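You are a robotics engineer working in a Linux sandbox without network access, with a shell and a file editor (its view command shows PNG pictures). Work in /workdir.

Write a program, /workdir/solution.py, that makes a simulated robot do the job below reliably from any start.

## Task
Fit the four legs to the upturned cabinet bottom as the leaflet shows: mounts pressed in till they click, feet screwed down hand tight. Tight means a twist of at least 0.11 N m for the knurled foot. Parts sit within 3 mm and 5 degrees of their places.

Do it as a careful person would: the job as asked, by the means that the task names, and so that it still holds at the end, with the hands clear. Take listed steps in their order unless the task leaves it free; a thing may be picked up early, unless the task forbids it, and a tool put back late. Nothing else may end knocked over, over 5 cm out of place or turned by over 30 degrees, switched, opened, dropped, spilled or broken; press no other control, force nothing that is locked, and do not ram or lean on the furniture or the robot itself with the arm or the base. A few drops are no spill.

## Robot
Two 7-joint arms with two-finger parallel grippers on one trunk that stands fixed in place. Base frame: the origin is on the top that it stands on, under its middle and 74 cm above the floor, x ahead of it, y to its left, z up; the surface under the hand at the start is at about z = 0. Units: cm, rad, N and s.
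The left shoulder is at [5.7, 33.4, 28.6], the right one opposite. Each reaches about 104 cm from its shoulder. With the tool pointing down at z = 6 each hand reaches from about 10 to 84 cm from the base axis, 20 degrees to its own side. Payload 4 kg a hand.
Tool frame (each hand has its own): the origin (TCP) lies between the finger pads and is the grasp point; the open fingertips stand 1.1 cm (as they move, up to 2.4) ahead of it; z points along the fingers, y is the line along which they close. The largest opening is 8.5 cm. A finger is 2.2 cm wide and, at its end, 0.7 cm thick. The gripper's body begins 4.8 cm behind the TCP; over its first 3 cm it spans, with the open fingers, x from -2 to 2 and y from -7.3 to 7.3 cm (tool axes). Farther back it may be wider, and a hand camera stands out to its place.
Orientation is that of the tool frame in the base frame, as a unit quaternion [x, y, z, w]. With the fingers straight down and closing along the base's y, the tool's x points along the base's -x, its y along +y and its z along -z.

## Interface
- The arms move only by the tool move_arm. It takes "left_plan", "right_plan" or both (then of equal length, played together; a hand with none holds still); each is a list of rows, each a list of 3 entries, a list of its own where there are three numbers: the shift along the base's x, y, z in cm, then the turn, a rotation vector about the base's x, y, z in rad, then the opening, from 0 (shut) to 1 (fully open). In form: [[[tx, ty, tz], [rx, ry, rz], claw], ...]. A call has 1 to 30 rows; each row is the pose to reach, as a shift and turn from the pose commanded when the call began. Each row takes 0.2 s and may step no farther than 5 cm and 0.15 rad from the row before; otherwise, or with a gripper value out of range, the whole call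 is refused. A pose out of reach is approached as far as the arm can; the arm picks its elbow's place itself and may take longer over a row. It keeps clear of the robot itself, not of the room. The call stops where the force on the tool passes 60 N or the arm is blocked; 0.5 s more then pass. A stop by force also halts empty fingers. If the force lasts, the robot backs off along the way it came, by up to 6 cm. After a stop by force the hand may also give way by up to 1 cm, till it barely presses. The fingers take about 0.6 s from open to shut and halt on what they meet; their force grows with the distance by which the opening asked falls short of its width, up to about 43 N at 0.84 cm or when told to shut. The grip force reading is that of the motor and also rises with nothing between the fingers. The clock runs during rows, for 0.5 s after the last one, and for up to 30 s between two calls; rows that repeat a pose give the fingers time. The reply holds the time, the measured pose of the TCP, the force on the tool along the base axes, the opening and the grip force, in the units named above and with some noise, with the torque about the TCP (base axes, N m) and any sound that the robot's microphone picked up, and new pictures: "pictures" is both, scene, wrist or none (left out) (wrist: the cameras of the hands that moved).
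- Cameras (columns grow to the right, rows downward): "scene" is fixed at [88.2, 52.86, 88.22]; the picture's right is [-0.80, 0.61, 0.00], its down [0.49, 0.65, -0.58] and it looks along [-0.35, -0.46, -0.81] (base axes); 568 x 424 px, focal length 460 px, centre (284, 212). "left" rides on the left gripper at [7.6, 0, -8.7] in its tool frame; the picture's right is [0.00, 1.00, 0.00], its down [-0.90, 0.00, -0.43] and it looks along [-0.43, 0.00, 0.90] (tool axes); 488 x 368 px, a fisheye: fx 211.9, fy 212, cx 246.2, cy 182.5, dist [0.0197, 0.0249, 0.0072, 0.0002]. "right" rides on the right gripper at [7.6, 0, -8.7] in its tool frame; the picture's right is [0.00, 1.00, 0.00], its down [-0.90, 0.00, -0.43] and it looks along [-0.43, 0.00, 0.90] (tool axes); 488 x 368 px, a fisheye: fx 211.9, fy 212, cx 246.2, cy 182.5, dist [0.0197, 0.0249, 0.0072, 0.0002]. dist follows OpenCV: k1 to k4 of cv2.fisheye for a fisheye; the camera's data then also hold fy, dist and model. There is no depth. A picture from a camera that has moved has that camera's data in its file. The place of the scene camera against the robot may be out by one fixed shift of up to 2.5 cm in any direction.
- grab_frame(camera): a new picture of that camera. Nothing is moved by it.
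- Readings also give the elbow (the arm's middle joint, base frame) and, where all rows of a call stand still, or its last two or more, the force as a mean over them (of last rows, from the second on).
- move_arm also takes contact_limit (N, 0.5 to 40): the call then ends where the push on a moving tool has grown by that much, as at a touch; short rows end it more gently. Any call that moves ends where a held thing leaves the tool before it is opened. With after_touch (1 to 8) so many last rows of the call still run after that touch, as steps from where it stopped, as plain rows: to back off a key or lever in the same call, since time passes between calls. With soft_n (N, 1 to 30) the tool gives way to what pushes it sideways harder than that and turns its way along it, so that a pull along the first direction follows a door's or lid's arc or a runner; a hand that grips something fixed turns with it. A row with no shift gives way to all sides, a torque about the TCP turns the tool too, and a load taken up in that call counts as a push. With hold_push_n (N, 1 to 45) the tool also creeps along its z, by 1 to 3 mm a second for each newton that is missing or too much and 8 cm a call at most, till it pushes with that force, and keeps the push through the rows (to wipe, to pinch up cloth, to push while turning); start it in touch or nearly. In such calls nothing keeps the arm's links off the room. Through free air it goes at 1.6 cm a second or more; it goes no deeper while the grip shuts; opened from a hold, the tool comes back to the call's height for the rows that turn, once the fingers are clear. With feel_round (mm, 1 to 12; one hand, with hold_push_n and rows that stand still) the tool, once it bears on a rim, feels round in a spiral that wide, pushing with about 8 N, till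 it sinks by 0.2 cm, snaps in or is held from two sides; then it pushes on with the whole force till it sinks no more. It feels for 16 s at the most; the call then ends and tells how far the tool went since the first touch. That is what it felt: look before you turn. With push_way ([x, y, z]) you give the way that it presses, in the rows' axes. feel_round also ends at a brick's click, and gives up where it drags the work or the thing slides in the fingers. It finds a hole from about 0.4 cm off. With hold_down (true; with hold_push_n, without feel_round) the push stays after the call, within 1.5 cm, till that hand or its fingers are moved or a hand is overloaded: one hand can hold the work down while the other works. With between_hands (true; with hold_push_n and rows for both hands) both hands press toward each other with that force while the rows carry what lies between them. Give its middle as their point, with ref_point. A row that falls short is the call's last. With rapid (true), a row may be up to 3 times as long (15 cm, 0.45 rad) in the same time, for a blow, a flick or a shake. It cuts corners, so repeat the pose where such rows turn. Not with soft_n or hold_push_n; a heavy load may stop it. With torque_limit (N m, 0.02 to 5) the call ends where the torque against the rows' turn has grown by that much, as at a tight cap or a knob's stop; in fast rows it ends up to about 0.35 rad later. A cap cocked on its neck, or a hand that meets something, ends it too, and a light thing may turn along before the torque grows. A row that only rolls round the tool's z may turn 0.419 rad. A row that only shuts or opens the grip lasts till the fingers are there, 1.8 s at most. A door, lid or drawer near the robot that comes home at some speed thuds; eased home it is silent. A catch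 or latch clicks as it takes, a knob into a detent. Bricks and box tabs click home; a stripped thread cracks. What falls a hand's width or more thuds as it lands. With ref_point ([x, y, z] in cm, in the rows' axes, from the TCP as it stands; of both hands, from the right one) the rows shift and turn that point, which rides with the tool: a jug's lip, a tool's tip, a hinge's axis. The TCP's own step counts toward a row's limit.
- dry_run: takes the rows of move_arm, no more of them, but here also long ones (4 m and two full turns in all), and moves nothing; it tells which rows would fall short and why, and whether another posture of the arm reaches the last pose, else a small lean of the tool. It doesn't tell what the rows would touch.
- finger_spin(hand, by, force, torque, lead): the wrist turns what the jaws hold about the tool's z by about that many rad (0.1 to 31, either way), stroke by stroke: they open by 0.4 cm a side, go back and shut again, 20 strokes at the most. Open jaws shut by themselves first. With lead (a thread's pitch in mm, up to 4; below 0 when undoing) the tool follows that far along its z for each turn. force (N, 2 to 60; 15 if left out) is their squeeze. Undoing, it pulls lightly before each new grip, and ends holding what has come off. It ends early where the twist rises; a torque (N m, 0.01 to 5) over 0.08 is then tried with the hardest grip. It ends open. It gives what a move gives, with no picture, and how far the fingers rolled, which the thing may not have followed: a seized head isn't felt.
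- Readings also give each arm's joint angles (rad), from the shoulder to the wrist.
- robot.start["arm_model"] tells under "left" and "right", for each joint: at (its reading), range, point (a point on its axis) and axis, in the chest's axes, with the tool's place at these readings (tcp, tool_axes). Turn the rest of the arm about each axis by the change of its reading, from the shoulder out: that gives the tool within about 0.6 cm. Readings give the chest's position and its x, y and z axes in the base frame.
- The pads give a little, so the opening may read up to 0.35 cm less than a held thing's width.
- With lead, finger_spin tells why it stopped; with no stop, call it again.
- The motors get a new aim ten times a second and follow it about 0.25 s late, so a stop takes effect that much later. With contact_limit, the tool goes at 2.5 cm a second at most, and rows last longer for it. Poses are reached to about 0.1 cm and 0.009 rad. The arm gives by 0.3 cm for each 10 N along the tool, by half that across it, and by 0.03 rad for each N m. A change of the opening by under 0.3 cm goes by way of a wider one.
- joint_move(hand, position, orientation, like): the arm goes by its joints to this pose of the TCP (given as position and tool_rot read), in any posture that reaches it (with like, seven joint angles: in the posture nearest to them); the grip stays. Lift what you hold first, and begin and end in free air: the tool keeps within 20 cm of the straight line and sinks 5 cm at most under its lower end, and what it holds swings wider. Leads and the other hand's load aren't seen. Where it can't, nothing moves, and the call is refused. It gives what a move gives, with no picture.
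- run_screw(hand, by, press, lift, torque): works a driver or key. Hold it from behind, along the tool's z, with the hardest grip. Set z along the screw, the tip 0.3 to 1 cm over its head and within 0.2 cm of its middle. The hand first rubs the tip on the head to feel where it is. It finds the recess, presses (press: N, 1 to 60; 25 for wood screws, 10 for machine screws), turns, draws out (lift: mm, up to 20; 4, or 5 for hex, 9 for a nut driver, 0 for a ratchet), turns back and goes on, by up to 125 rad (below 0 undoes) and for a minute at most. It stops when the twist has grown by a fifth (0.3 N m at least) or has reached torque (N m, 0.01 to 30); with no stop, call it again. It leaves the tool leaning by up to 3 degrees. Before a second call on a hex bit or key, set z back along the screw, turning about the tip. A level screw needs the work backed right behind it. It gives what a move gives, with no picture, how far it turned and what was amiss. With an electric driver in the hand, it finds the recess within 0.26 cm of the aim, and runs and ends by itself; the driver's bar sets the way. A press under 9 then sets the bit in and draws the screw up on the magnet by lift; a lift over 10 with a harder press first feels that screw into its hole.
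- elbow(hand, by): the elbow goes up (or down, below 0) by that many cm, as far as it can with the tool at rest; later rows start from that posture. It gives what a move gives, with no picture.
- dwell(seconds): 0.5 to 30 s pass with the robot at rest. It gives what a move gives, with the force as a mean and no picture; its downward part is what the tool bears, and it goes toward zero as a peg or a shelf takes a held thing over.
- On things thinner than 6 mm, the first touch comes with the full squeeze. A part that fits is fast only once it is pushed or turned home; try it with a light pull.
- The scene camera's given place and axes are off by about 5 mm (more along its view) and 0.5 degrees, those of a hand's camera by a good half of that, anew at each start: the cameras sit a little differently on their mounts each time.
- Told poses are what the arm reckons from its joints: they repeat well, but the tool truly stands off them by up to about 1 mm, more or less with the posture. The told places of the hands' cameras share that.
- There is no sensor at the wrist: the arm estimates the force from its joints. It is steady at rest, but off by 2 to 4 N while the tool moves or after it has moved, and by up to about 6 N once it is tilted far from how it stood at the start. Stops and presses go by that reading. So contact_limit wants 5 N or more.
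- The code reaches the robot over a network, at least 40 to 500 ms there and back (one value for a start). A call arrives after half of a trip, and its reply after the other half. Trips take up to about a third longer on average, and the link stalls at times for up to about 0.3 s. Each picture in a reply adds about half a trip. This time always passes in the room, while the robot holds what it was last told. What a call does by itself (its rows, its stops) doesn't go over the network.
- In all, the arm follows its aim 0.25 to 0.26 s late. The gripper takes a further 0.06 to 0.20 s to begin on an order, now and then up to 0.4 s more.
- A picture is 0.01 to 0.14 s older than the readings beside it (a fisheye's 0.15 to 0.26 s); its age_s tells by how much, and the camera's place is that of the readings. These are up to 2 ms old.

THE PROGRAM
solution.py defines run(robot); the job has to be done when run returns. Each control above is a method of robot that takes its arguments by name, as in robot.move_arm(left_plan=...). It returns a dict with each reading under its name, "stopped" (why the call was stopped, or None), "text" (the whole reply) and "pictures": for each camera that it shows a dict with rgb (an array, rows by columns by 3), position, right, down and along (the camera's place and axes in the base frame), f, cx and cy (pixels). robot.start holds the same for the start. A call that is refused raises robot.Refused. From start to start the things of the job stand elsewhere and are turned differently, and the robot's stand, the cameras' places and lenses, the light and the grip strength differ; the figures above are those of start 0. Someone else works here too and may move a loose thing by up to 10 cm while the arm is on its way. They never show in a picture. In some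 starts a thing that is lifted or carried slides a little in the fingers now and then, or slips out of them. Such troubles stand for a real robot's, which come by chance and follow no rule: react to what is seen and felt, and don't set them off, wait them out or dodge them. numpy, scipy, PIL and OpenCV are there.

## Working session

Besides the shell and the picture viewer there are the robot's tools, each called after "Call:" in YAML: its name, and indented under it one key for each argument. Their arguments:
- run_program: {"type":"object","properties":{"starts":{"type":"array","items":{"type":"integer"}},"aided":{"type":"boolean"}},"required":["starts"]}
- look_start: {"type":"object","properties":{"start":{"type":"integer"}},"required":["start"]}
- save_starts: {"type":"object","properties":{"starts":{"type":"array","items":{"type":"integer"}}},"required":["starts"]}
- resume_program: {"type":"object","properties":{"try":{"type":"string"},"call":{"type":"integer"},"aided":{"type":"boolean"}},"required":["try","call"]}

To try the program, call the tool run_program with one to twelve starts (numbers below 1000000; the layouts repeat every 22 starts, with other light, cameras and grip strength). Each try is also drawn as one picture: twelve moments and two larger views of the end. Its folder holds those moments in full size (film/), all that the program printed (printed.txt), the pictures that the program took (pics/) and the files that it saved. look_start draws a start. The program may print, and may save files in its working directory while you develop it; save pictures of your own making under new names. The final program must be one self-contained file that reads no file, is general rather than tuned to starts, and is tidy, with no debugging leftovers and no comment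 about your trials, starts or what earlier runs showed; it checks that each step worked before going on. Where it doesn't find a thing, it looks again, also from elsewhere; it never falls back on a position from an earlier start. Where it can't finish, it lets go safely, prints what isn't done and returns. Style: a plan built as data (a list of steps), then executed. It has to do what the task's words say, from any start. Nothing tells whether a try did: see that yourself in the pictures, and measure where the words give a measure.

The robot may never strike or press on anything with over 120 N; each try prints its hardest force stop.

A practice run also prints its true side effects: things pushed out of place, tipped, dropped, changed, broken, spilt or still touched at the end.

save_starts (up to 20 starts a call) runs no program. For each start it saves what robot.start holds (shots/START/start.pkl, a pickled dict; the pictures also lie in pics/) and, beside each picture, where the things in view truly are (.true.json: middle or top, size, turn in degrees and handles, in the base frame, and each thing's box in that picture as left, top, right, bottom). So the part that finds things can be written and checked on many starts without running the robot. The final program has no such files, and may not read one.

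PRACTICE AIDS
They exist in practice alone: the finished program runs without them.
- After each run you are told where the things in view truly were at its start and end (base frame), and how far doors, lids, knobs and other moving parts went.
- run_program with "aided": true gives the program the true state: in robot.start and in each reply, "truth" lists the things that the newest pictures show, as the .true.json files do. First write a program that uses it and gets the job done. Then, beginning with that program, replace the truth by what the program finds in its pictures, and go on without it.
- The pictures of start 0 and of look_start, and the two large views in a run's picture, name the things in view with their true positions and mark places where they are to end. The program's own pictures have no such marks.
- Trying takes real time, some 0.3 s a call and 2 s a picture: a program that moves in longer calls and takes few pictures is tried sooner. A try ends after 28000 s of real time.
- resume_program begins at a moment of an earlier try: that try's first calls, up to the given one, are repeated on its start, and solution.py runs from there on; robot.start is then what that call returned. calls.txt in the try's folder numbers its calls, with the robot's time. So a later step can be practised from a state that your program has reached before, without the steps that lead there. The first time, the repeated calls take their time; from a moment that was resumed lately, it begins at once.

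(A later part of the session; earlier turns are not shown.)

```bash
cd /workdir && cut -c1-260 runs/014_start100/log.txt | head -120
```

```text
 107.8 #79 STOCK panel [53.09 -6.94  2.55] leaflet [23.19 -6.24] spots 14 [array([-0.  ,  0.03, -0.21,  0.  , -0.  ,  0.  ]), array([-0.03,  0.2 ,  0.49,  0.  , -0.  , -0.  ])]
 107.8 #79     mount [ 54.46 -32.     2.96] yaw 105.5 tilt 0.5 | err [ 0.06  0.   -0.14] yaw -0.5 tilt 0.5 q 0.93
 107.8 #79     mount [ 31.49 -37.57   1.71] yaw -84.4 tilt 0.6 | err [-0.01  0.03 -0.29] yaw -0.4 tilt 0.6 q 0.88
 107.8 #79     mount [ 70.28 -44.48   2.27] yaw 52.7 tilt 8.3 | err [ 0.08 -0.08 -0.13] yaw -0.3 tilt 0.3 q 0.86
 107.8 #79     mount [ 73.59 -33.23   2.23] yaw 83.8 tilt 101.5 | err [ 0.09 -0.03 -0.17] yaw -0.2 tilt -0.5 q 0.76
 107.8 #79     leg [69.37 16.47  4.99] yaw 99.7 tilt 0.4 | err [ 0.07  0.07 -0.21] yaw 0.7 tilt 0.4 q 0.84
 107.8 #79     leg [63.25 31.88  5.01] yaw 42.6 tilt 0.4 | err [ 0.05  0.08 -0.19] yaw 3.6 tilt 0.4 q 0.81
 107.8 #79     leg [43.15 35.78  5.01] yaw 63.9 tilt 0.5 | err [ 0.05  0.08 -0.19] yaw -6.1 tilt 0.5 q 0.75
 107.8 #79     leg [37.65 30.67  4.99] yaw 12.3 tilt 0.5 | err [ 0.05  0.07 -0.21] yaw -0.7 tilt 0.5 q 0.73
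 107.8 #79     foot [53.38 31.26  2.8 ] yaw 13.9 tilt 1.3 | err [ 0.08  0.06 -0.1 ] yaw 0.0 tilt 1.3 q 0.90
 107.8 #79     foot [ 60.32 -45.7    2.78] yaw -119.1 tilt 1.8 | err [ 0.02 -0.   -0.12] yaw -0.0 tilt 1.8 q 0.88
 107.8 #79     foot [35.13 22.19  1.87] yaw 0.1 tilt 2.9 | err [ 0.13  0.09 -0.13] yaw 0.0 tilt 2.9 q 0.87
 107.8 #79     foot [ 45.74 -39.08   2.76] yaw 9.9 tilt 2.3 | err [ 0.04  0.02 -0.14] yaw -0.0 tilt 2.3 q 0.81
 137.6 #81 PICK right 0 mount [ 54.46 -32.     2.96] yaw 105.5 tilt 0.5 | err [ 0.06  0.   -0.14] yaw -0.5 tilt 0.5
 145.9 #84 TROUBLE the mount is no longer where it was q 0.03 v25
 145.9 #84 RECOVER
 148.8 #86 SURVEY
 229.9 #139 STOCK panel [53.09 -6.94  2.55] leaflet [22.89 -5.94] spots 13 [array([-0.  ,  0.03, -0.21,  0.  , -0.  ,  0.  ]), array([-0.03,  0.2 ,  0.49,  0.  , -0.  , -0.  ])]
 229.9 #139     mount [ 31.48 -37.58   1.74] yaw 95.7 tilt 0.4 | err [-0.02  0.02 -0.26] yaw -0.3 tilt 0.4 q 0.96
 229.9 #139     mount [ 70.28 -44.47   2.29] yaw 52.5 tilt 8.2 | err [ 0.08 -0.07 -0.11] yaw -0.5 tilt 0.2 q 0.88
 229.9 #139     mount [ 57.32 -31.83   3.23] yaw -90.1 tilt 94.0 | err [ 0.02 -0.03 -0.17] yaw -0.1 tilt 0.0 q 0.78
 229.9 #139     mount [ 73.59 -33.23   2.24] yaw 83.7 tilt 101.7 | err [ 0.09 -0.03 -0.16] yaw -0.3 tilt -0.3 q 0.75
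 229.9 #139     leg [69.37 16.47  4.99] yaw 99.0 tilt 0.4 | err [ 0.07  0.07 -0.21] yaw 0.0 tilt 0.4 q 0.85
 229.9 #139     leg [63.27 31.87  5.02] yaw 42.8 tilt 0.5 | err [ 0.07  0.07 -0.18] yaw 3.8 tilt 0.5 q 0.83
 229.9 #139     leg [43.17 35.77  5.01] yaw 64.1 tilt 0.6 | err [ 0.07  0.07 -0.19] yaw -5.9 tilt 0.6 q 0.74
 229.9 #139     leg [37.68 30.57  6.49] yaw -44.4 tilt 179.0 | err [ 0.08 -0.03  1.29] yaw 32.6 tilt 179.0 q 0.50
 229.9 #139     foot [53.39 31.26  2.79] yaw 10.3 tilt 1.3 | err [ 0.09  0.06 -0.11] yaw 0.0 tilt 1.3 q 0.90
 229.9 #139     foot [ 60.32 -45.69   2.79] yaw 5.7 tilt 1.6 | err [ 0.02  0.01 -0.11] yaw -0.0 tilt 1.6 q 0.88
 229.9 #139     foot [ 45.74 -39.07   2.78] yaw 8.6 tilt 2.5 | err [ 0.04  0.03 -0.12] yaw 0.0 tilt 2.5 q 0.82
 229.9 #139     foot [35.16 22.17  1.89] yaw 123.1 tilt 3.5 | err [ 0.16  0.07 -0.11] yaw 0.0 tilt 3.5 q 0.82
 259.4 #141 PICK right 0 mount [ 57.32 -31.83   3.23] yaw -90.1 tilt 94.0 | err [ 0.02 -0.03 -0.17] yaw -0.1 tilt 0.0
 259.4 #142     dry ['right hand would fall short: row 5, 6, 7, 8, 9, 10, 11, 12 (row 5: joint 6, 7 at its end (1 is at the shoulder); short by 1.6 cm and 2.059 rad; another posture of the arm reaches the last pose)']
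 259.4 #143     dry ['right hand would fall short: row 5, 6, 7, 8, 9, 10, 11, 12 (row 5: joint 6, 7 at its end (1 is at the shoulder); short by 1.5 cm and 1.937 rad; another posture of the arm reaches the last pose)']
 269.1 #148      move_arm {'contact_limit': 10} [55.26, -31.88, 4.29] F [-3.5, 0.0, 2.1] Mz -0.07 op 6.4 []
 272.4 #150   picked direct False lean 29 turn -0.0 op 4.06 load [-1.22 -0.    1.84] pitch 65
 272.4 #150 STAND_UP
 281.3 #155   v44 load [-1.4   0.02  1.86] moved 0.18 q 0.93 mount [53.09 -6.94  8.41] yaw 150.4 tilt 1.4 | err [-0.01 -0.04 -0.09] yaw 0.4 tilt 1.4
 285.2 #157      move_arm {'contact_limit': 7} [52.55, -7.88, 6.65] F [-2.3, -1.5, 6.4] Mz 0.18 op 4.06 []
 311.0 #172 closer [53.09 -6.94  4.5 ] [('mount [53.13 -6.95  4.56] yaw 150.1 tilt 0.1 | err [ 0.03  0.05 -0.14] yaw 0.1 tilt 0.1', np.float64(0.95))]
 311.0 #172 PICK right 0 mount [53.13 -6.95  4.56] yaw 150.1 tilt 0.1 | err [ 0.03  0.05 -0.14] yaw 0.1 tilt 0.1
 322.7 #177      move_arm {'contact_limit': 10} [53.14, -6.98, 6.91] F [-0.7, -0.4, 2.6] Mz 0.08 op 6.4 []
 326.3 #179   picked direct True lean 0 turn -2.1 op 4.06 load [-0.   -0.    2.37] pitch 0
 330.9 #183   v50 load [-0.02  0.02  2.38] moved 0.03 q 0.91 mount [56.32 -6.97 12.64] yaw 90.2 tilt 0.5 | err [ 0.02 -0.07 -0.06] yaw 0.2 tilt -0.5
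 334.0 #185   v51 load [-0.06  0.    2.34] moved 0.06 q 0.92 mount [ 55.8  -18.15   7.49] yaw 89.9 tilt 0.2 | err [-0.   -0.05 -0.11] yaw -0.1 tilt -0.8
 334.0 #185   v51 base q 0.92 (array([ 62.2 , -18.23,   2.55]), 89.9)
 341.3 #190      move_arm {'contact_limit': 8} [62.2, -18.24, 5.72] F [-2.5, -2.6, 0.2] Mz -0.09 op 4.06 ['heard: snap', "stopped in row 10 (right hand): the force on the tool changed by as much as was asked; the commanded pose now lies on the row's line, as f
 341.3 #190   pressed True attempt 0 proud 0.08 heard: snap
 346.7 #194   SEATED q 0.95 mount [ 62.2  -18.23   3.3 ] yaw 89.9 tilt 0.0 | err [ 0.   -0.03 -0.2 ] yaw -0.1 tilt 0.0
 346.7 #194 PICK right 1 mount [ 73.59 -33.23   2.24] yaw 83.7 tilt 101.7 | err [ 0.09 -0.03 -0.16] yaw -0.3 tilt -0.3
 346.7 #194 TROUBLE there is no way to take hold of a mount q 0.95 v52
 346.7 #194 RECOVER
 349.8 #196 SURVEY
 432.0 #249 STOCK panel [53.09 -6.94  2.55] leaflet [22.59 -6.24] spots 16 [array([-0.  ,  0.03, -0.21,  0.  , -0.  ,  0.  ]), array([-0.03,  0.2 ,  0.49,  0.  , -0.  , -0.  ])]
 432.0 #249     mount [ 31.5  -37.55   1.75] yaw 95.7 tilt 0.4 | err [-0.    0.05 -0.25] yaw -0.3 tilt 0.4 q 0.93
 432.0 #249     mount [ 70.27 -44.46   2.27] yaw 52.6 tilt 7.9 | err [ 0.07 -0.06 -0.13] yaw -0.4 tilt -0.1 q 0.86
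 432.0 #249     mount [ 73.58 -33.24   2.2 ] yaw 83.7 tilt 101.8 | err [ 0.08 -0.04 -0.2 ] yaw -0.3 tilt -0.2 q 0.75
 432.0 #249     leg [69.37 16.47  4.99] yaw 100.2 tilt 0.4 | err [ 0.07  0.07 -0.21] yaw 1.2 tilt 0.4 q 0.85
 432.0 #249     leg [63.28 31.86  5.01] yaw 33.6 tilt 0.4 | err [ 0.08  0.06 -0.19] yaw -5.4 tilt 0.4 q 0.82
 432.0 #249     leg [43.17 35.78  5.  ] yaw 64.3 tilt 0.6 | err [ 0.07  0.08 -0.2 ] yaw -5.7 tilt 0.6 q 0.74
 432.0 #249     leg [ 16.61 -55.1    5.16] yaw 58.5 tilt 120.6 | err [-20.99 -85.7   -0.04] yaw -44.5 tilt 120.6 q 0.50
 432.0 #249     foot [53.4  31.25  2.8 ] yaw 12.1 tilt 1.5 | err [ 0.1   0.05 -0.1 ] yaw 0.0 tilt 1.5 q 0.91
 432.0 #249     foot [ 60.32 -45.68   2.76] yaw 5.0 tilt 1.9 | err [ 0.02  0.02 -0.14] yaw 0.0 tilt 1.9 q 0.88
 432.0 #249     foot [35.16 22.18  1.88] yaw 123.3 tilt 3.5 | err [ 0.16  0.08 -0.12] yaw 0.0 tilt 3.5 q 0.83
 432.0 #249     foot [ 45.73 -39.06   2.77] yaw 10.4 tilt 2.4 | err [ 0.03  0.04 -0.13] yaw 0.0 tilt 2.4 q 0.81
 462.4 #251 PICK right 1 mount [ 73.58 -33.24   2.2 ] yaw 83.7 tilt 101.8 | err [ 0.08 -0.04 -0.2 ] yaw -0.3 tilt -0.2
 462.4 #251 TROUBLE there is no way to take hold of a mount q 0.35 v69
 462.4 #251 RECOVER
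 462.4 #251 SURVEY
 541.4 #304 STOCK panel [53.09 -6.94  2.55] leaflet [22.59 -6.24] spots 18 [array([-0.  ,  0.03, -0.21,  0.  , -0.  ,  0.  ]), array([-0.03,  0.2 ,  0.49,  0.  , -0.  , -0.  ])]
 541.4 #304     mount [ 31.48 -37.57   1.74] yaw 95.6 tilt 0.3 | err [-0.02  0.03 -0.26] yaw -0.4 tilt 0.3 q 0.96
 541.4 #304     mount [ 70.27 -44.47   2.26] yaw 52.6 tilt 8.1 | err [ 0.07 -0.07 -0.14] yaw -0.4 tilt 0.1 q 0.87
 541.4 #304     mount [ 73.58 -33.24   2.22] yaw 83.7 tilt 101.7 | err [ 0.08 -0.04 -0.18] yaw -0.3 tilt -0.3 q 0.75
 541.4 #304     leg [69.36 16.47  5.  ] yaw -170.2 tilt 0.4 | err [ 0.06  0.07 -0.2 ] yaw 0.8 tilt 0.4 q 0.85
 541.4 #304     leg [63.26 31.87  5.01] yaw 41.4 tilt 0.5 | err [ 0.06  0.07 -0.19] yaw 2.4 tilt 0.5 q 0.80
 541.4 #304     leg [43.16 35.77  5.04] yaw 65.1 tilt 0.6 | err [ 0.06  0.07 -0.16] yaw -4.9 tilt 0.6 q 0.74
 541.4 #304     leg [37.68 30.56  6.53] yaw 36.9 tilt 178.6 | err [ 0.08 -0.04  1.33] yaw 23.9 tilt 178.6 q 0.50
 541.4 #304     foot [53.39 31.26  2.81] yaw 12.9 tilt 1.5 | err [ 0.09  0.06 -0.09] yaw -0.0 tilt 1.5 q 0.90
 541.4 #304     foot [ 60.31 -45.7    2.77] yaw -151.4 tilt 1.9 | err [ 0.01  0.   -0.13] yaw 0.0 tilt 1.9 q 0.88
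 541.4 #304     foot [35.15 22.18  1.89] yaw 123.9 tilt 3.3 | err [ 0.15  0.08 -0.11] yaw 0.0 tilt 3.3 q 0.83
 541.4 #304     foot [ 45.73 -39.07   2.77] yaw 9.8 tilt 2.3 | err [ 0.03  0.03 -0.13] yaw -0.0 tilt 2.3 q 0.81
 571.6 #306 PICK right 1 mount [ 73.58 -33.24   2.22] yaw 83.7 tilt 101.7 | err [ 0.08 -0.04 -0.18] yaw -0.3 tilt -0.3
 571.6 #306 TROUBLE there is no way to take hold of a mount q 0.85 v86
 571.6 #306 RECOVER
 571.6 #306 SURVEY
 650.5 #359 STOCK panel [53.09 -6.94  2.55] leaflet [22.59 -6.24] spots 16 [array([-0.  ,  0.03, -0.21,  0.  , -0.  ,  0.  ]), array([-0.03,  0.2 ,  0.49,  0.  , -0.  , -0.  ])]
 650.5 #359     mount [ 31.51 -37.57   1.75] yaw 95.6 tilt 0.4 | err [ 0.01  0.03 -0.25] yaw -0.4 tilt 0.4 q 0.96
 650.5 #359     mount [ 70.27 -44.47   2.28] yaw 52.7 tilt 8.0 | err [ 0.07 -0.07 -0.12] yaw -0.3 tilt 0.0 q 0.86
 650.5 #359     mount [ 73.58 -33.23   2.22] yaw 83.7 tilt 101.8 | err [ 0.08 -0.03 -0.18] yaw -0.3 tilt -0.2 q 0.76
 650.5 #359     leg [69.36 16.46  4.99] yaw 8.9 tilt 0.4 | err [ 0.06  0.06 -0.21] yaw -0.1 tilt 0.4 q 0.84
 650.5 #359     leg [63.26 31.87  5.03] yaw 41.9 tilt 0.5 | err [ 0.06  0.07 -0.17] yaw 2.9 tilt 0.5 q 0.82
 650.5 #359     leg [43.17 35.77  5.01] yaw 154.5 tilt 0.5 | err [ 0.07  0.07 -0.19] yaw -5.5 tilt 0.5 q 0.74
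 650.5 #359     leg [37.7  30.56  6.45] yaw 36.6 tilt 178.6 | err [ 0.1  -0.04  1.25] yaw 23.6 tilt 178.6 q 0.50
 650.5 #359     foot [53.39 31.26  2.8 ] yaw 10.6 tilt 1.3 | err [ 0.09  0.06 -0.1 ] yaw 0.0 tilt 1.3 q 0.90
 650.5 #359     foot [ 60.31 -45.68   2.79] yaw 4.9 tilt 1.8 | err [ 0.01  0.02 -0.11] yaw 0.0 tilt 1.8 q 0.88
 650.5 #359     foot [35.16 22.19  1.87] yaw 112.0 tilt 3.5 | err [ 0.16  0.09 -0.13] yaw -0.0 tilt 3.5 q 0.83
 650.5 #359     foot [ 45.75 -39.06   2.79] yaw 10.0 tilt 2.5 | err [ 0.05  0.04 -0.11] yaw -0.0 tilt 2.5 q 0.81
 678.0 #361 PICK right 1 mount [ 73.58 -33.23   2.22] yaw 83.7 tilt 101.8 | err [ 0.08 -0.03 -0.18] yaw -0.3 tilt -0.2
 678.0 #361 TROUBLE there is no way to take hold of a mount q 0.94 v103
 678.0 #361 END real 626 cpu 149
```

View /workdir/runs/014_start101/film.png

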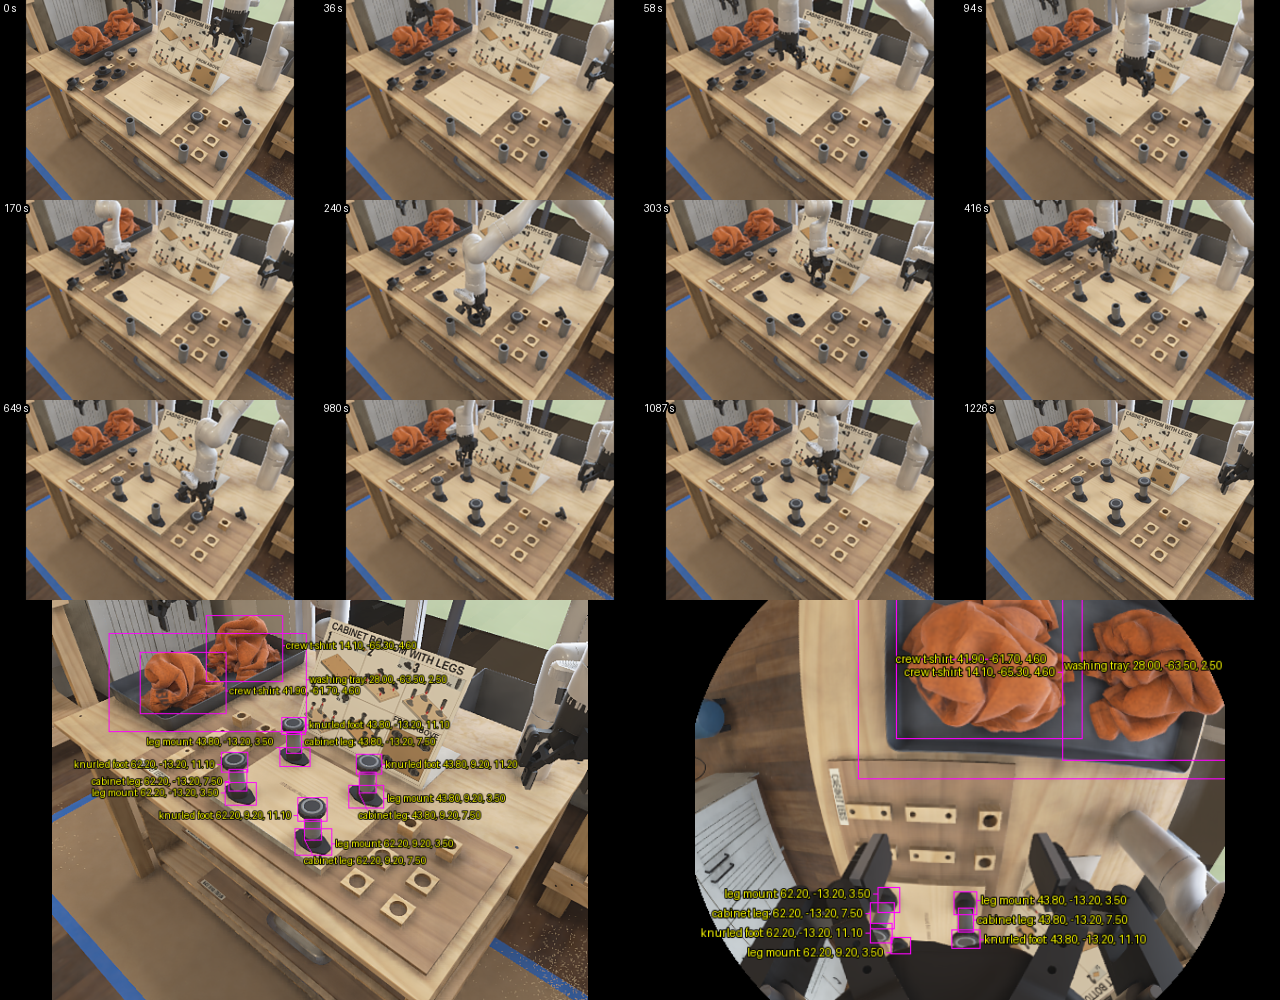

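```bash
cd /workdir && cut -c1-230 runs/014_start101/log.txt | grep -v "contact_limit': 10" | head -250
```

```text
  97.8 #79 STOCK panel [52.97 -2.02  2.71] leaflet [21.27 -4.62] spots 18 [array([ 0.12,  0.01, -0.06,  0.  ,  0.  ,  0.  ]), array([-0.04, -0.11,  0.29,  0.  ,  0.  , -0.  ])]
  97.8 #79     mount [ 62.65 -27.09   3.03] yaw -180.0 tilt 0.1 | err [-0.05 -0.09 -0.07] yaw 0.0 tilt 0.1 q 0.91
  97.8 #79     mount [ 54.54 -34.86   3.02] yaw 155.7 tilt 6.3 | err [-0.06 -0.06  0.02] yaw -0.3 tilt -0.7 q 0.91
  97.8 #79     mount [ 50.85 -27.08   3.03] yaw 0.1 tilt 0.2 | err [-0.05 -0.08 -0.07] yaw 0.1 tilt 0.2 q 0.89
  97.8 #79     mount [ 70.24 -39.29   2.35] yaw 22.1 tilt 22.2 | err [-0.06 -0.09 -0.05] yaw -0.9 tilt 0.2 q 0.76
  97.8 #79     leg [69.22 28.18  5.04] yaw 53.4 tilt 0.2 | err [-0.08 -0.02 -0.16] yaw 1.4 tilt 0.2 q 0.90
  97.8 #79     leg [62.8  39.67  5.05] yaw 63.0 tilt 0.2 | err [-0.1  -0.03 -0.15] yaw 1.0 tilt 0.2 q 0.89
  97.8 #79     leg [44.3  39.22  5.06] yaw 147.0 tilt 0.3 | err [-0.1  -0.08 -0.14] yaw -2.0 tilt 0.3 q 0.85
  97.8 #79     leg [72.21  4.61  4.19] yaw 14.6 tilt 0.2 | err [-0.09  0.01 -0.11] yaw -0.4 tilt 0.2 q 0.66
  97.8 #79     foot [50.37 21.37  2.98] yaw 19.9 tilt 1.0 | err [-0.03 -0.03  0.08] yaw -0.0 tilt 1.0 q 0.90
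  97.8 #79     foot [ 30.67 -37.31   2.  ] yaw 113.0 tilt 1.5 | err [-0.03 -0.11 -0.  ] yaw -0.0 tilt 1.5 q 0.89
  97.8 #79     foot [ 43.23 -43.38   2.96] yaw 0.4 tilt 0.6 | err [-0.07 -0.08  0.06] yaw -0.0 tilt 0.6 q 0.87
  97.8 #79     foot [34.51 33.15  1.92] yaw -121.0 tilt 58.0 | err [-0.09 -0.15  0.02] yaw -0.0 tilt -1.0 q 0.80
 130.3 #81 PICK right 0 mount [ 62.65 -27.09   3.03] yaw -180.0 tilt 0.1 | err [-0.05 -0.09 -0.07] yaw 0.0 tilt 0.1
 143.3 #88   picked direct True lean 0 turn -1.6 op 4.04 load [0.   0.   2.37] pitch 0
 148.7 #92   v26 load [-0.08  0.05  2.4 ] moved 0.10 q 0.92 mount [56.11 -2.05 12.61] yaw 90.2 tilt 0.5 | err [-0.09 -0.05  0.01] yaw 0.2 tilt -0.5
 151.6 #94   v27 load [-0.08  0.07  2.35] moved 0.05 q 0.92 mount [ 55.58 -13.3    7.63] yaw 90.5 tilt 0.1 | err [-0.12 -0.1   0.03] yaw -0.5 tilt 0.1
 151.6 #94   v27 base q 0.92 (array([ 62.14, -13.3 ,   2.71]), 90.0)
 156.5 #97      move_arm {'contact_limit': 8} [62.15, -13.22, 5.83] F [-1.2, -2.9, -1.7] Mz -0.06 op 4.04 ['heard: snap', "stopped in row 10 (right hand): the force on the tool changed by as much as was asked; the commanded pose n
 156.5 #97   pressed True attempt 0 proud 0.02 heard: snap
 161.2 #101   SEATED q 0.95 mount [ 62.14 -13.3    3.46] yaw 90.0 tilt 0.0 | err [-0.06 -0.1  -0.04] yaw -0.0 tilt 0.0
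 161.2 #101 PICK right 1 mount [ 50.85 -27.08   3.03] yaw 0.1 tilt 0.2 | err [-0.05 -0.08 -0.07] yaw 0.1 tilt 0.2
 173.4 #108   picked direct False lean 0 turn -1.6 op 4.04 load [0.   0.   2.37] pitch 0
 173.4 #108 STAND_UP
 178.2 #112   v30 load [-0.04  0.05  2.38] moved 0.06 q 0.89 mount [52.88 -2.08  8.61] yaw -59.8 tilt 0.1 | err [-0.12 -0.08  0.01] yaw 0.2 tilt 0.1
 181.8 #114      move_arm {'contact_limit': 7} [53.05, -1.98, 7.05] F [2.7, -0.8, 1.2] Mz -0.26 op 4.04 []
 204.2 #129 closer [52.97 -2.02  4.66] [('mount [53.09 -2.    4.65] yaw -59.9 tilt 0.2 | err [-0.01 -0.1  -0.05] yaw 0.1 tilt 0.2', np.float64(0.94))]
 209.9 #131 PICK left 1 mount [53.09 -2.    4.65] yaw -59.9 tilt 0.2 | err [-0.01 -0.1  -0.05] yaw 0.1 tilt 0.2
 209.9 #132     dry ['left hand would fall short: row 5, 6, 7, 8, 9, 10, 11, 12 (row 5: joint 6, 7 at its end (1 is at the shoulder); short by 2.5 cm and 1.431 rad; another posture of the arm reaches the last pose)']
 209.9 #133     dry ['left hand would fall short: row 4, 5, 6, 7, 8, 9, 10, 11 (row 4: joint 6, 7 at its end (1 is at the shoulder); short by 3.7 cm and 1.693 rad; another posture of the arm reaches the last pose)']
 222.4 #140   picked direct True lean 0 turn 0.5 op 4.04 load [0.   0.   2.37] pitch 0
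 228.8 #144   v36 load [-0.1   0.14  2.41] moved 0.18 q 0.88 mount [56.12 -2.14 12.62] yaw 90.3 tilt 0.4 | err [ 0.02 -0.04  0.02] yaw 0.3 tilt 0.4
 231.6 #146   v37 load [-0.12  0.14  2.41] moved 0.02 q 0.88 mount [55.51  9.08  7.57] yaw 90.4 tilt 0.1 | err [-0.09 -0.02 -0.03] yaw 0.4 tilt -0.9
 231.6 #146   v37 base q 0.88 (array([62.15,  9.2 ,  2.71]), 90.1)
 238.5 #151      move_arm {'contact_limit': 8} [62.28, 9.33, 5.88] F [-0.1, 0.5, -0.2] Mz -0.06 op 4.04 ['heard: snap', "stopped in row 10 (left hand): the force on the tool changed by as much as was asked; the commanded pose now 
 238.5 #151   pressed True attempt 0 proud 0.02 heard: snap
 243.4 #155   SEATED q 0.94 mount [62.15  9.2   3.46] yaw 90.1 tilt 0.0 | err [-0.05 -0.   -0.04] yaw 0.1 tilt 0.0
 247.7 #157 PICK right 2 mount [ 54.54 -34.86   3.02] yaw 155.7 tilt 6.3 | err [-0.06 -0.06  0.02] yaw -0.3 tilt -0.7
 261.8 #164   picked direct True lean 6 turn -2.0 op 4.04 load [ 0.   -0.    2.37] pitch 0
 266.6 #168   v40 load [-0.02  0.04  2.44] moved 0.08 q 0.90 mount [56.24 -2.12 12.54] yaw 90.2 tilt 0.3 | err [-0.06 -0.02  0.04] yaw 0.2 tilt 0.3
 270.4 #170   v41 load [-0.    0.06  2.4 ] moved 0.04 q 0.87 mount [ 37.3  -13.22   7.61] yaw 89.5 tilt 0.2 | err [-0.1  -0.12  0.01] yaw -0.5 tilt 0.2
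 270.4 #170   v41 base q 0.87 (array([ 43.75, -13.28,   2.71]), 90.0)
 277.2 #175      move_arm {'contact_limit': 8} [43.71, -13.24, 5.91] F [1.5, -2.8, 0.1] Mz -0.18 op 4.04 ['heard: snap', "stopped in row 10 (right hand): the force on the tool changed by as much as was asked; the commanded pose no
 277.2 #175   pressed True attempt 0 proud 0.05 heard: snap
 282.1 #179   SEATED q 0.92 mount [ 43.75 -13.28   3.46] yaw 90.0 tilt 0.0 | err [-0.05 -0.08 -0.04] yaw -0.0 tilt 0.0
 282.1 #179 PICK right 3 mount [ 70.24 -39.29   2.35] yaw 22.1 tilt 22.2 | err [-0.06 -0.09 -0.05] yaw -0.9 tilt 0.2
 294.6 #186   picked direct True lean 16 turn -3.3 op 4.04 load [-0.15  0.    2.36] pitch 8
 299.8 #190   v44 load [-0.24  0.02  2.33] moved 0.09 q 0.92 mount [54.61  0.71 12.73] yaw 89.6 tilt 0.6 | err [ 0.01 -0.09  0.03] yaw -0.4 tilt -0.4
 303.3 #192   v45 load [-0.16  0.02  2.98] moved 0.65 q 0.91 mount [40.53  3.64  7.  ] yaw 90.3 tilt 0.5 | err [-0.07 -0.06  0.1 ] yaw 0.3 tilt -0.5
 303.3 #192   v45 base q 0.91 (array([43.77,  9.09,  2.71]), 89.9)
 310.1 #197      move_arm {'contact_limit': 8} [43.62, 8.91, 6.48] F [3.0, -1.2, -3.9] Mz -0.16 op 4.0 ['heard: snap', "stopped in row 10 (right hand): the force on the tool changed by as much as was asked; the commanded pose now 
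 310.1 #197   pressed True attempt 0 proud 0.05 heard: snap
 314.8 #201   SEATED q 0.97 mount [43.77  9.09  3.46] yaw 89.9 tilt 0.0 | err [-0.03 -0.11 -0.04] yaw -0.1 tilt 0.0
 320.0 #203 PICK left 0 leg [72.21  4.61  4.19] yaw 14.6 tilt 0.2 | err [-0.09  0.01 -0.11] yaw -0.4 tilt 0.2
 333.0 #210   picked direct True lean 16 turn 2.6 op 3.28 load [-0.55  0.    3.27] pitch 16
 336.8 #214   v48 load [-0.5   0.1   3.29] moved 0.12 q 0.70 leg [55.22 -4.4  12.7 ] yaw 82.4 tilt 0.4 | err [ 0.02 -0.   -0.1 ] yaw -7.6 tilt 0.4
 338.9 #216   v49 load [-0.51  0.08  3.33] moved 0.05 q 0.66 leg [57.5  -8.8  12.56] yaw 90.5 tilt 0.2 | err [-0.    0.1  -0.14] yaw 0.5 tilt 0.2
 338.9 #216   v49 base q 0.97 mount [ 62.21 -13.14   3.46] yaw 90.3 tilt 0.0 | err [ 0.01  0.06 -0.04] yaw 0.3 tilt 0.0
 346.7 #221      move_arm {'contact_limit': 8} [61.98, -12.78, 10.69] F [-1.6, 1.8, 5.7] Mz -0.05 op 3.28 []
 346.7 #221   pressed True attempt 0 proud -0.06 
 352.1 #225   SEATED q 0.88 leg [ 62.21 -13.14   7.41] yaw 90.3 tilt 0.0 | err [ 0.01  0.06 -0.09] yaw 0.3 tilt 0.0
 352.1 #225 PICK left 1 leg [69.22 28.18  5.04] yaw 53.4 tilt 0.2 | err [-0.08 -0.02 -0.16] yaw 1.4 tilt 0.2
 363.7 #232   picked direct True lean 0 turn 2.5 op 3.4 load [-0.    0.    3.34] pitch 0
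 368.3 #236   v52 load [-0.01  0.12  3.22] moved 0.17 q 0.60 leg [56.2  -2.16 12.87] yaw 171.9 tilt 1.1 | err [-0.   -0.06  0.07] yaw -0.1 tilt 0.1
 370.9 #238   v53 load [-0.04  0.13  3.17] moved 0.06 q 0.07 leg [55.62  9.1  12.73] yaw 174.0 tilt 1.0 | err [0.02 0.   0.03] yaw 1.0 tilt -0.0
 370.9 #238   v53 base q 0.94 mount [62.16  9.18  3.46] yaw 90.3 tilt 0.0 | err [-0.04 -0.02 -0.04] yaw 0.3 tilt 0.0
 377.5 #243      move_arm {'contact_limit': 8} [62.16, 9.31, 12.57] F [-1.6, 0.4, 0.7] Mz 0.06 op 3.32 ["stopped in row 7 (left hand): the force on the tool changed by as much as was asked; the commanded pose now lies on the row's
 377.5 #243   pressed False attempt 0 proud 1.99 
 380.8 #245   v54 load [0.   0.12 3.23] moved 0.07 q 0.07 leg [55.7   9.07 12.75] yaw 168.7 tilt 1.6 | err [-0.   -0.03 -0.05] yaw 0.7 tilt 0.6
 380.8 #245   v54 base q 0.95 mount [62.16  9.19  3.46] yaw 90.3 tilt 0.0 | err [-0.04 -0.01 -0.04] yaw 0.3 tilt 0.0
 389.0 #250      move_arm {'contact_limit': 8} [62.06, 9.29, 10.69] F [-1.5, 1.0, 1.3] Mz 0.02 op 3.32 ["stopped in row 15 (left hand): the force on the tool changed by as much as was asked; the commanded pose now lies on the row'
 389.0 #250   pressed True attempt 1 proud 0.06 
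 394.0 #254   SEATED q 0.86 leg [62.16  9.19  7.41] yaw -179.7 tilt 0.0 | err [-0.04 -0.01 -0.09] yaw 1.3 tilt 0.0
 394.0 #254 PICK left 2 leg [44.3  39.22  5.06] yaw 147.0 tilt 0.3 | err [-0.1  -0.08 -0.14] yaw -2.0 tilt 0.3
 405.6 #261   picked direct True lean 0 turn 2.6 op 3.4 load [0.   0.   3.34] pitch 0
 410.6 #265   v57 load [-0.03  0.13  3.29] moved 0.14 q 0.60 leg [56.16 -2.31 12.67] yaw -90.4 tilt 1.0 | err [ 0.06 -0.01 -0.03] yaw 0.6 tilt 0.0
 414.6 #267   v58 load [0.01 0.13 3.26] moved 0.05 q 0.66 leg [ 37.28 -13.12  12.76] yaw -90.3 tilt 1.1 | err [ 0.08 -0.02  0.06] yaw 0.7 tilt 0.1
 414.6 #267   v58 base q 0.95 mount [ 43.83 -13.22   3.46] yaw 90.4 tilt 0.0 | err [ 0.03 -0.02 -0.04] yaw 0.4 tilt 0.0
 422.4 #272      move_arm {'contact_limit': 8} [43.8, -13.04, 10.78] F [-0.8, 1.2, 1.1] Mz -0.11 op 3.4 ["stopped in row 15 (left hand): the force on the tool changed by as much as was asked; the commanded pose now lies on the row
 422.4 #272   pressed True attempt 0 proud 0.11 
 427.2 #276   SEATED q 0.82 leg [ 43.83 -13.22   7.41] yaw -89.6 tilt 0.0 | err [ 0.03 -0.02 -0.09] yaw 0.4 tilt 0.0
 427.2 #276 PICK left 3 leg [62.8  39.67  5.05] yaw 63.0 tilt 0.2 | err [-0.1  -0.03 -0.15] yaw 1.0 tilt 0.2
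 439.5 #283   picked direct True lean 0 turn 2.7 op 3.4 load [0.   0.   3.34] pitch 0
 445.3 #287   v61 load [-0.03  0.12  3.2 ] moved 0.18 q 0.61 leg [56.18 -1.96 12.84] yaw -88.5 tilt 1.3 | err [ 0.08 -0.06  0.04] yaw 0.5 tilt 0.3
 449.0 #289   v62 load [0.02 0.12 3.17] moved 0.06 q 0.64 leg [37.32  8.66 12.8 ] yaw -92.6 tilt 1.4 | err [ 0.02 -0.04  0.1 ] yaw 1.4 tilt 0.4
 449.0 #289   v62 base q 0.94 mount [43.78  9.18  3.46] yaw 89.8 tilt 0.0 | err [-0.02 -0.02 -0.04] yaw -0.2 tilt 0.0
 456.8 #294      move_arm {'contact_limit': 8} [43.75, 9.32, 10.71] F [0.6, -0.1, 0.3] Mz 0.04 op 3.36 ["stopped in row 15 (left hand): the force on the tool changed by as much as was asked; the commanded pose now lies on the row'
 456.8 #294   pressed True attempt 0 proud 0.13 
 461.7 #298   SEATED q 0.83 leg [43.78  9.18  7.41] yaw -90.2 tilt 0.0 | err [-0.02 -0.02 -0.09] yaw 1.8 tilt 0.0
 465.3 #300 PICK right 0 foot [ 43.23 -43.38   2.96] yaw 0.4 tilt 0.6 | err [-0.07 -0.08  0.06] yaw -0.0 tilt 0.6
 476.5 #307   picked direct True lean 1 turn -2.1 op 5.4 load [0.   0.   2.34] pitch 0
 481.6 #311   v65 load [0.04 0.03 2.28] moved 0.08 q 0.77 foot [55.81 -0.37 16.7 ] yaw -30.1 tilt 0.6 | err [ 0.01 -0.07  0.1 ] yaw 0.0 tilt 0.6
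 484.3 #313   v66 load [0.02 0.   2.14] moved 0.14 q 0.75 foot [ 56.64 -16.47  16.88] yaw -29.5 tilt 0.4 | err [-0.06 -0.07  0.08] yaw 0.0 tilt -0.6
 484.3 #313   v66 base q 0.86 leg [ 62.2  -13.25   7.4 ] yaw 90.3 tilt 0.0 | err [-0.   -0.05 -0.1 ] yaw 0.3 tilt 0.0
 491.1 #318      move_arm {'contact_limit': 8} [62.2, -13.28, 14.96] F [1.3, -1.8, -1.7] Mz 0.0 op 5.36 ["stopped in row 10 (right hand): the force on the tool changed by as much as was asked; the commanded pose now lies on the ro
 491.1 #318   pressed True attempt 0 proud 0.16 
 496.1 #322   SEATED q 0.87 foot [ 62.2  -13.25  12.65] yaw -29.5 tilt 0.0 | err [-0.    0.05 -0.05] yaw -0.0 tilt 0.0
 496.1 #322 SCREW_DOWN
 563.6 #329      finger_spin {'hand': 'right', 'by': 28, 'force': 5, 'torque': 0.06, 'lead': 4.0} [62.12, -13.25, 14.0] F [1.9, -2.0, -2.3] Mz 0.03 op 6.6 ['fingers rolled: 16.057', 'strokes: 6']
 614.7 #330      finger_spin {'hand': 'right', 'by': 28, 'force': 5, 'torque': 0.06, 'lead': 4.0} [62.11, -13.14, 13.63] F [1.3, -1.9, -3.2] Mz -0.04 op 6.6 ['fingers rolled: 8.762', 'strokes: 5', 'stopped: the twist at the wrist 
 623.9 #332      move_arm {'torque_limit': 0.15} [62.15, -13.13, 13.65] F [3.3, -3.0, -4.4] Mz 0.0 op 5.36 []
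 630.8 #333      move_arm {'torque_limit': 0.15} [62.16, -13.15, 13.65] F [0.5, -1.9, -3.7] Mz -0.03 op 5.36 []
 637.2 #334      move_arm {'torque_limit': 0.15} [62.15, -13.15, 13.64] F [1.0, -1.9, -1.1] Mz 0.07 op 5.36 ['stopped in row 25 (right hand): the torque grew by the amount asked; the commanded pose is now the measured one']
 645.8 #339 PICK left 1 foot [50.37 21.37  2.98] yaw 19.9 tilt 1.0 | err [-0.03 -0.03  0.08] yaw -0.0 tilt 1.0
 657.3 #346   picked direct True lean 1 turn 2.7 op 5.36 load [-0.    0.    2.34] pitch 0
 661.3 #350   v69 load [0.11 0.09 2.35] moved 0.14 q 0.81 foot [55.62 -3.96 16.63] yaw 38.5 tilt 0.4 | err [ 0.02 -0.06  0.03] yaw -0.0 tilt -0.6
 664.1 #352   v70 load [0.08 0.11 2.37] moved 0.04 q 0.82 foot [56.81 12.69 16.63] yaw 40.0 tilt 0.1 | err [ 0.01 -0.01  0.03] yaw -0.0 tilt -0.9
 664.1 #352   v70 base q 0.85 leg [62.18  9.16  7.41] yaw -179.7 tilt 0.0 | err [-0.02 -0.04 -0.09] yaw 1.3 tilt 0.0
 670.9 #357      move_arm {'contact_limit': 8} [62.22, 9.33, 15.16] F [-0.3, 0.9, 0.0] Mz 0.01 op 5.36 ["stopped in row 10 (left hand): the force on the tool changed by as much as was asked; the commanded pose now lies on the row'
 670.9 #357   pressed True attempt 0 proud 0.13 
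 675.8 #361   SEATED q 0.87 foot [62.18  9.16 12.66] yaw 40.0 tilt 0.0 | err [-0.02 -0.04 -0.04] yaw 0.0 tilt 0.0
 675.8 #361 SCREW_DOWN
 743.0 #368      finger_spin {'hand': 'left', 'by': 28, 'force': 5, 'torque': 0.06, 'lead': 4.0} [62.2, 9.46, 14.19] F [1.0, 0.4, 0.1] Mz 0.09 op 6.64 ['fingers rolled: 15.533', 'strokes: 6']
 794.6 #369      finger_spin {'hand': 'left', 'by': 28, 'force': 5, 'torque': 0.06, 'lead': 4.0} [62.18, 9.34, 13.76] F [-0.8, 1.1, -0.1] Mz 0.0 op 6.64 ['fingers rolled: 8.762', 'strokes: 5', 'stopped: the twist at the wrist rose
 803.4 #371      move_arm {'torque_limit': 0.15} [62.19, 9.36, 13.78] F [-1.2, 2.1, -0.7] Mz 0.05 op 5.4 []
 810.0 #372      move_arm {'torque_limit': 0.15} [62.16, 9.34, 13.77] F [0.1, 1.4, 0.1] Mz 0.1 op 5.4 []
 816.6 #373      move_arm {'torque_limit': 0.15} [62.16, 9.34, 13.77] F [0.3, 1.3, -0.9] Mz 0.02 op 5.4 []
 818.9 #374      move_arm {'torque_limit': 0.15} [62.14, 9.32, 13.77] F [-0.1, 0.2, -0.9] Mz 0.11 op 5.4 ['stopped in row 7 (left hand): the torque grew by the amount asked; the commanded pose is now the measured one']
 827.5 #379 PICK right 2 foot [ 30.67 -37.31   2.  ] yaw 113.0 tilt 1.5 | err [-0.03 -0.11 -0.  ] yaw -0.0 tilt 1.5
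 841.1 #386   picked direct True lean 6 turn -3.0 op 5.24 load [0.18 0.   2.33] pitch 8
 846.1 #390   v73 load [0.09 0.02 2.27] moved 0.11 q 0.79 foot [55.22  0.19 16.7 ] yaw 150.9 tilt 2.0 | err [ 0.02 -0.01  0.1 ] yaw -0.0 tilt -0.0
 849.1 #392   v74 load [0.07 0.01 2.26] moved 0.03 q 0.76 foot [ 39.1  -17.81  16.77] yaw 149.2 tilt 1.6 | err [-0.   -0.01  0.07] yaw -0.0 tilt -0.4
 849.1 #392   v74 base q 0.89 leg [ 43.72 -13.22   7.41] yaw -89.6 tilt 0.0 | err [-0.08 -0.02 -0.09] yaw 0.4 tilt 0.0
 855.9 #397      move_arm {'contact_limit': 8} [43.89, -13.08, 15.08] F [1.6, -2.8, -0.5] Mz -0.17 op 5.24 ["stopped in row 10 (right hand): the force on the tool changed by as much as was asked; the commanded pose now lies on the
 855.9 #397   pressed True attempt 0 proud 0.16 
 860.8 #401   SEATED q 0.85 foot [ 43.72 -13.22  12.66] yaw 149.2 tilt 0.0 | err [-0.08 -0.02 -0.04] yaw -0.0 tilt 0.0
 860.8 #401 SCREW_DOWN
 929.1 #408      finger_spin {'hand': 'right', 'by': 28, 'force': 5, 'torque': 0.06, 'lead': 4.0} [43.71, -13.18, 14.03] F [2.2, -2.0, -1.1] Mz -0.2 op 6.6 ['fingers rolled: 16.406', 'strokes: 6']
 979.7 #409      finger_spin {'hand': 'right', 'by': 28, 'force': 5, 'torque': 0.06, 'lead': 4.0} [43.71, -13.14, 13.67] F [1.0, -3.3, -1.7] Mz -0.21 op 6.64 ['fingers rolled: 8.325', 'strokes: 5', 'stopped: the twist at the wrist
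 987.7 #411      move_arm {'torque_limit': 0.15} [43.74, -13.14, 13.69] F [2.2, -0.4, -3.4] Mz -0.09 op 5.4 []
 994.3 #412      move_arm {'torque_limit': 0.15} [43.76, -13.13, 13.69] F [-1.9, -1.8, -1.3] Mz -0.01 op 5.4 []
1002.2 #413      move_arm {'torque_limit': 0.15} [43.75, -13.14, 13.68] F [1.6, -2.2, -2.8] Mz -0.01 op 5.4 ['stopped in row 29 (right hand): the torque grew by the amount asked; the commanded pose is now the measured one']
1010.7 #418 PICK left 3 foot [34.51 33.15  1.92] yaw -121.0 tilt 58.0 | err [-0.19 -0.35  0.02] yaw 0.0 tilt -2.0
1025.7 #425   picked direct False lean 31 turn 2.6 op 5.28 load [0.98 0.   2.43] pitch 35
1025.7 #425 STAND_UP
1032.9 #429   v77 load [ 1.14 -0.01  2.15] moved 0.33 q 0.29 foot [53.    5.67  8.68] yaw -147.5 tilt 1.0 | err [ 0.   -0.13  0.08] yaw -0.0 tilt 1.0
1036.9 #431      move_arm {'contact_limit': 7} [53.07, 5.72, 7.27] F [-0.8, 0.0, 1.3] Mz 0.13 op 5.28 ["stopped in row 10 (left hand): the force on the tool changed by as much as was asked; the commanded pose now lies on the row's
1059.4 #446 closer [52.96  5.98  4.61] [('foot [52.96  6.07  4.72] yaw 10.6 tilt 0.9 | err [ 0.06 -0.03  0.02] yaw 0.0 tilt 0.9', np.float64(0.92))]
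1059.4 #446 PICK left 3 foot [52.96  6.07  4.72] yaw 10.6 tilt 0.9 | err [ 0.06 -0.03  0.02] yaw 0.0 tilt 0.9
1073.1 #453   picked direct True lean 1 turn 2.5 op 5.36 load [ 0.   -0.    2.34] pitch 0
1076.1 #457   v83 load [0.05 0.15 2.26] moved 0.17 q 0.80 foot [56.02 -3.29 16.73] yaw 31.8 tilt 0.3 | err [ 0.02 -0.09  0.03] yaw -0.0 tilt -0.7
1079.1 #459   v84 load [0.04 0.13 2.26] moved 0.02 q 0.80 foot [37.68 11.28 16.72] yaw 34.6 tilt 1.1 | err [-0.02 -0.12  0.12] yaw -0.0 tilt 0.1
1079.1 #459   v84 base q 0.74 leg [43.76  9.19  7.41] yaw -90.2 tilt 0.0 | err [-0.04 -0.01 -0.09] yaw 1.8 tilt 0.0
1085.7 #464      move_arm {'contact_limit': 8} [43.88, 9.23, 15.08] F [0.8, 0.3, 1.8] Mz -0.01 op 5.32 ["stopped in row 9 (left hand): the force on the tool changed by as much as was asked; the commanded pose now lies on the row's
1085.7 #464   pressed True attempt 0 proud 0.15 
1090.7 #468   SEATED q 0.87 foot [43.76  9.19 12.66] yaw 34.6 tilt 0.0 | err [-0.04 -0.01 -0.04] yaw -0.0 tilt 0.0
1090.7 #468 SCREW_DOWN
1156.5 #473      finger_spin {'hand': 'left', 'by': 28, 'force': 5, 'torque': 0.06, 'lead': 4.0} [43.73, 9.33, 14.1] F [0.3, 1.0, 1.3] Mz -0.01 op 6.6 ['fingers rolled: 16.232', 'strokes: 6']
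1206.8 #474      finger_spin {'hand': 'left', 'by': 28, 'force': 5, 'torque': 0.06, 'lead': 4.0} [43.83, 9.35, 13.65] F [0.2, 0.6, 0.0] Mz -0.05 op 6.64 ['fingers rolled: 8.325', 'strokes: 5', 'stopped: the twist at the wrist rose
1217.0 #476      move_arm {'torque_limit': 0.15} [43.85, 9.33, 13.67] F [0.3, -1.1, 0.3] Mz 0.05 op 5.36 ['stopped in row 29 (left hand): the torque grew by the amount asked; the commanded pose is now the measured one']
1225.6 #481 END real 1104 cpu 49
```

```bash
cd /workdir && ls runs; for r in runs/007_start0 runs/008* runs/009* runs/010* runs/013*; do echo == $r; ls $r | head -8 | tr '\n' ' '; echo; wc -l $r/printed.txt; done
```

```text
003_start2
004_start12
005_start0
006_start0
007_start0
008_start0
009_start0
010_start0
011_start0
011_start12
011_start18
011_start2
011_start3
011_start6
012_start23
012_start26
012_start27
012_start29
012_start30
012_start32
012_start33
012_start35
012_start36
012_start41
012_start43
012_start47
013_start0
014_start100
014_start101
== runs/007_start0
calls.txt film film.png log.pkl pics printed.txt solution.py 
22 runs/007_start0/printed.txt
== runs/008_start0
calls.txt film film.png log.pkl pics printed.txt solution.py 
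19 runs/008_start0/printed.txt
== runs/009_start0
calls.txt film film.png log.pkl pics printed.txt solution.py 
27 runs/009_start0/printed.txt
== runs/010_start0
calls.txt film film.png log.pkl pics printed.txt solution.py 
48 runs/010_start0/printed.txt
== runs/013_start0
calls.txt film film.png pics printed.txt solution.py 
26 runs/013_start0/printed.txt
```

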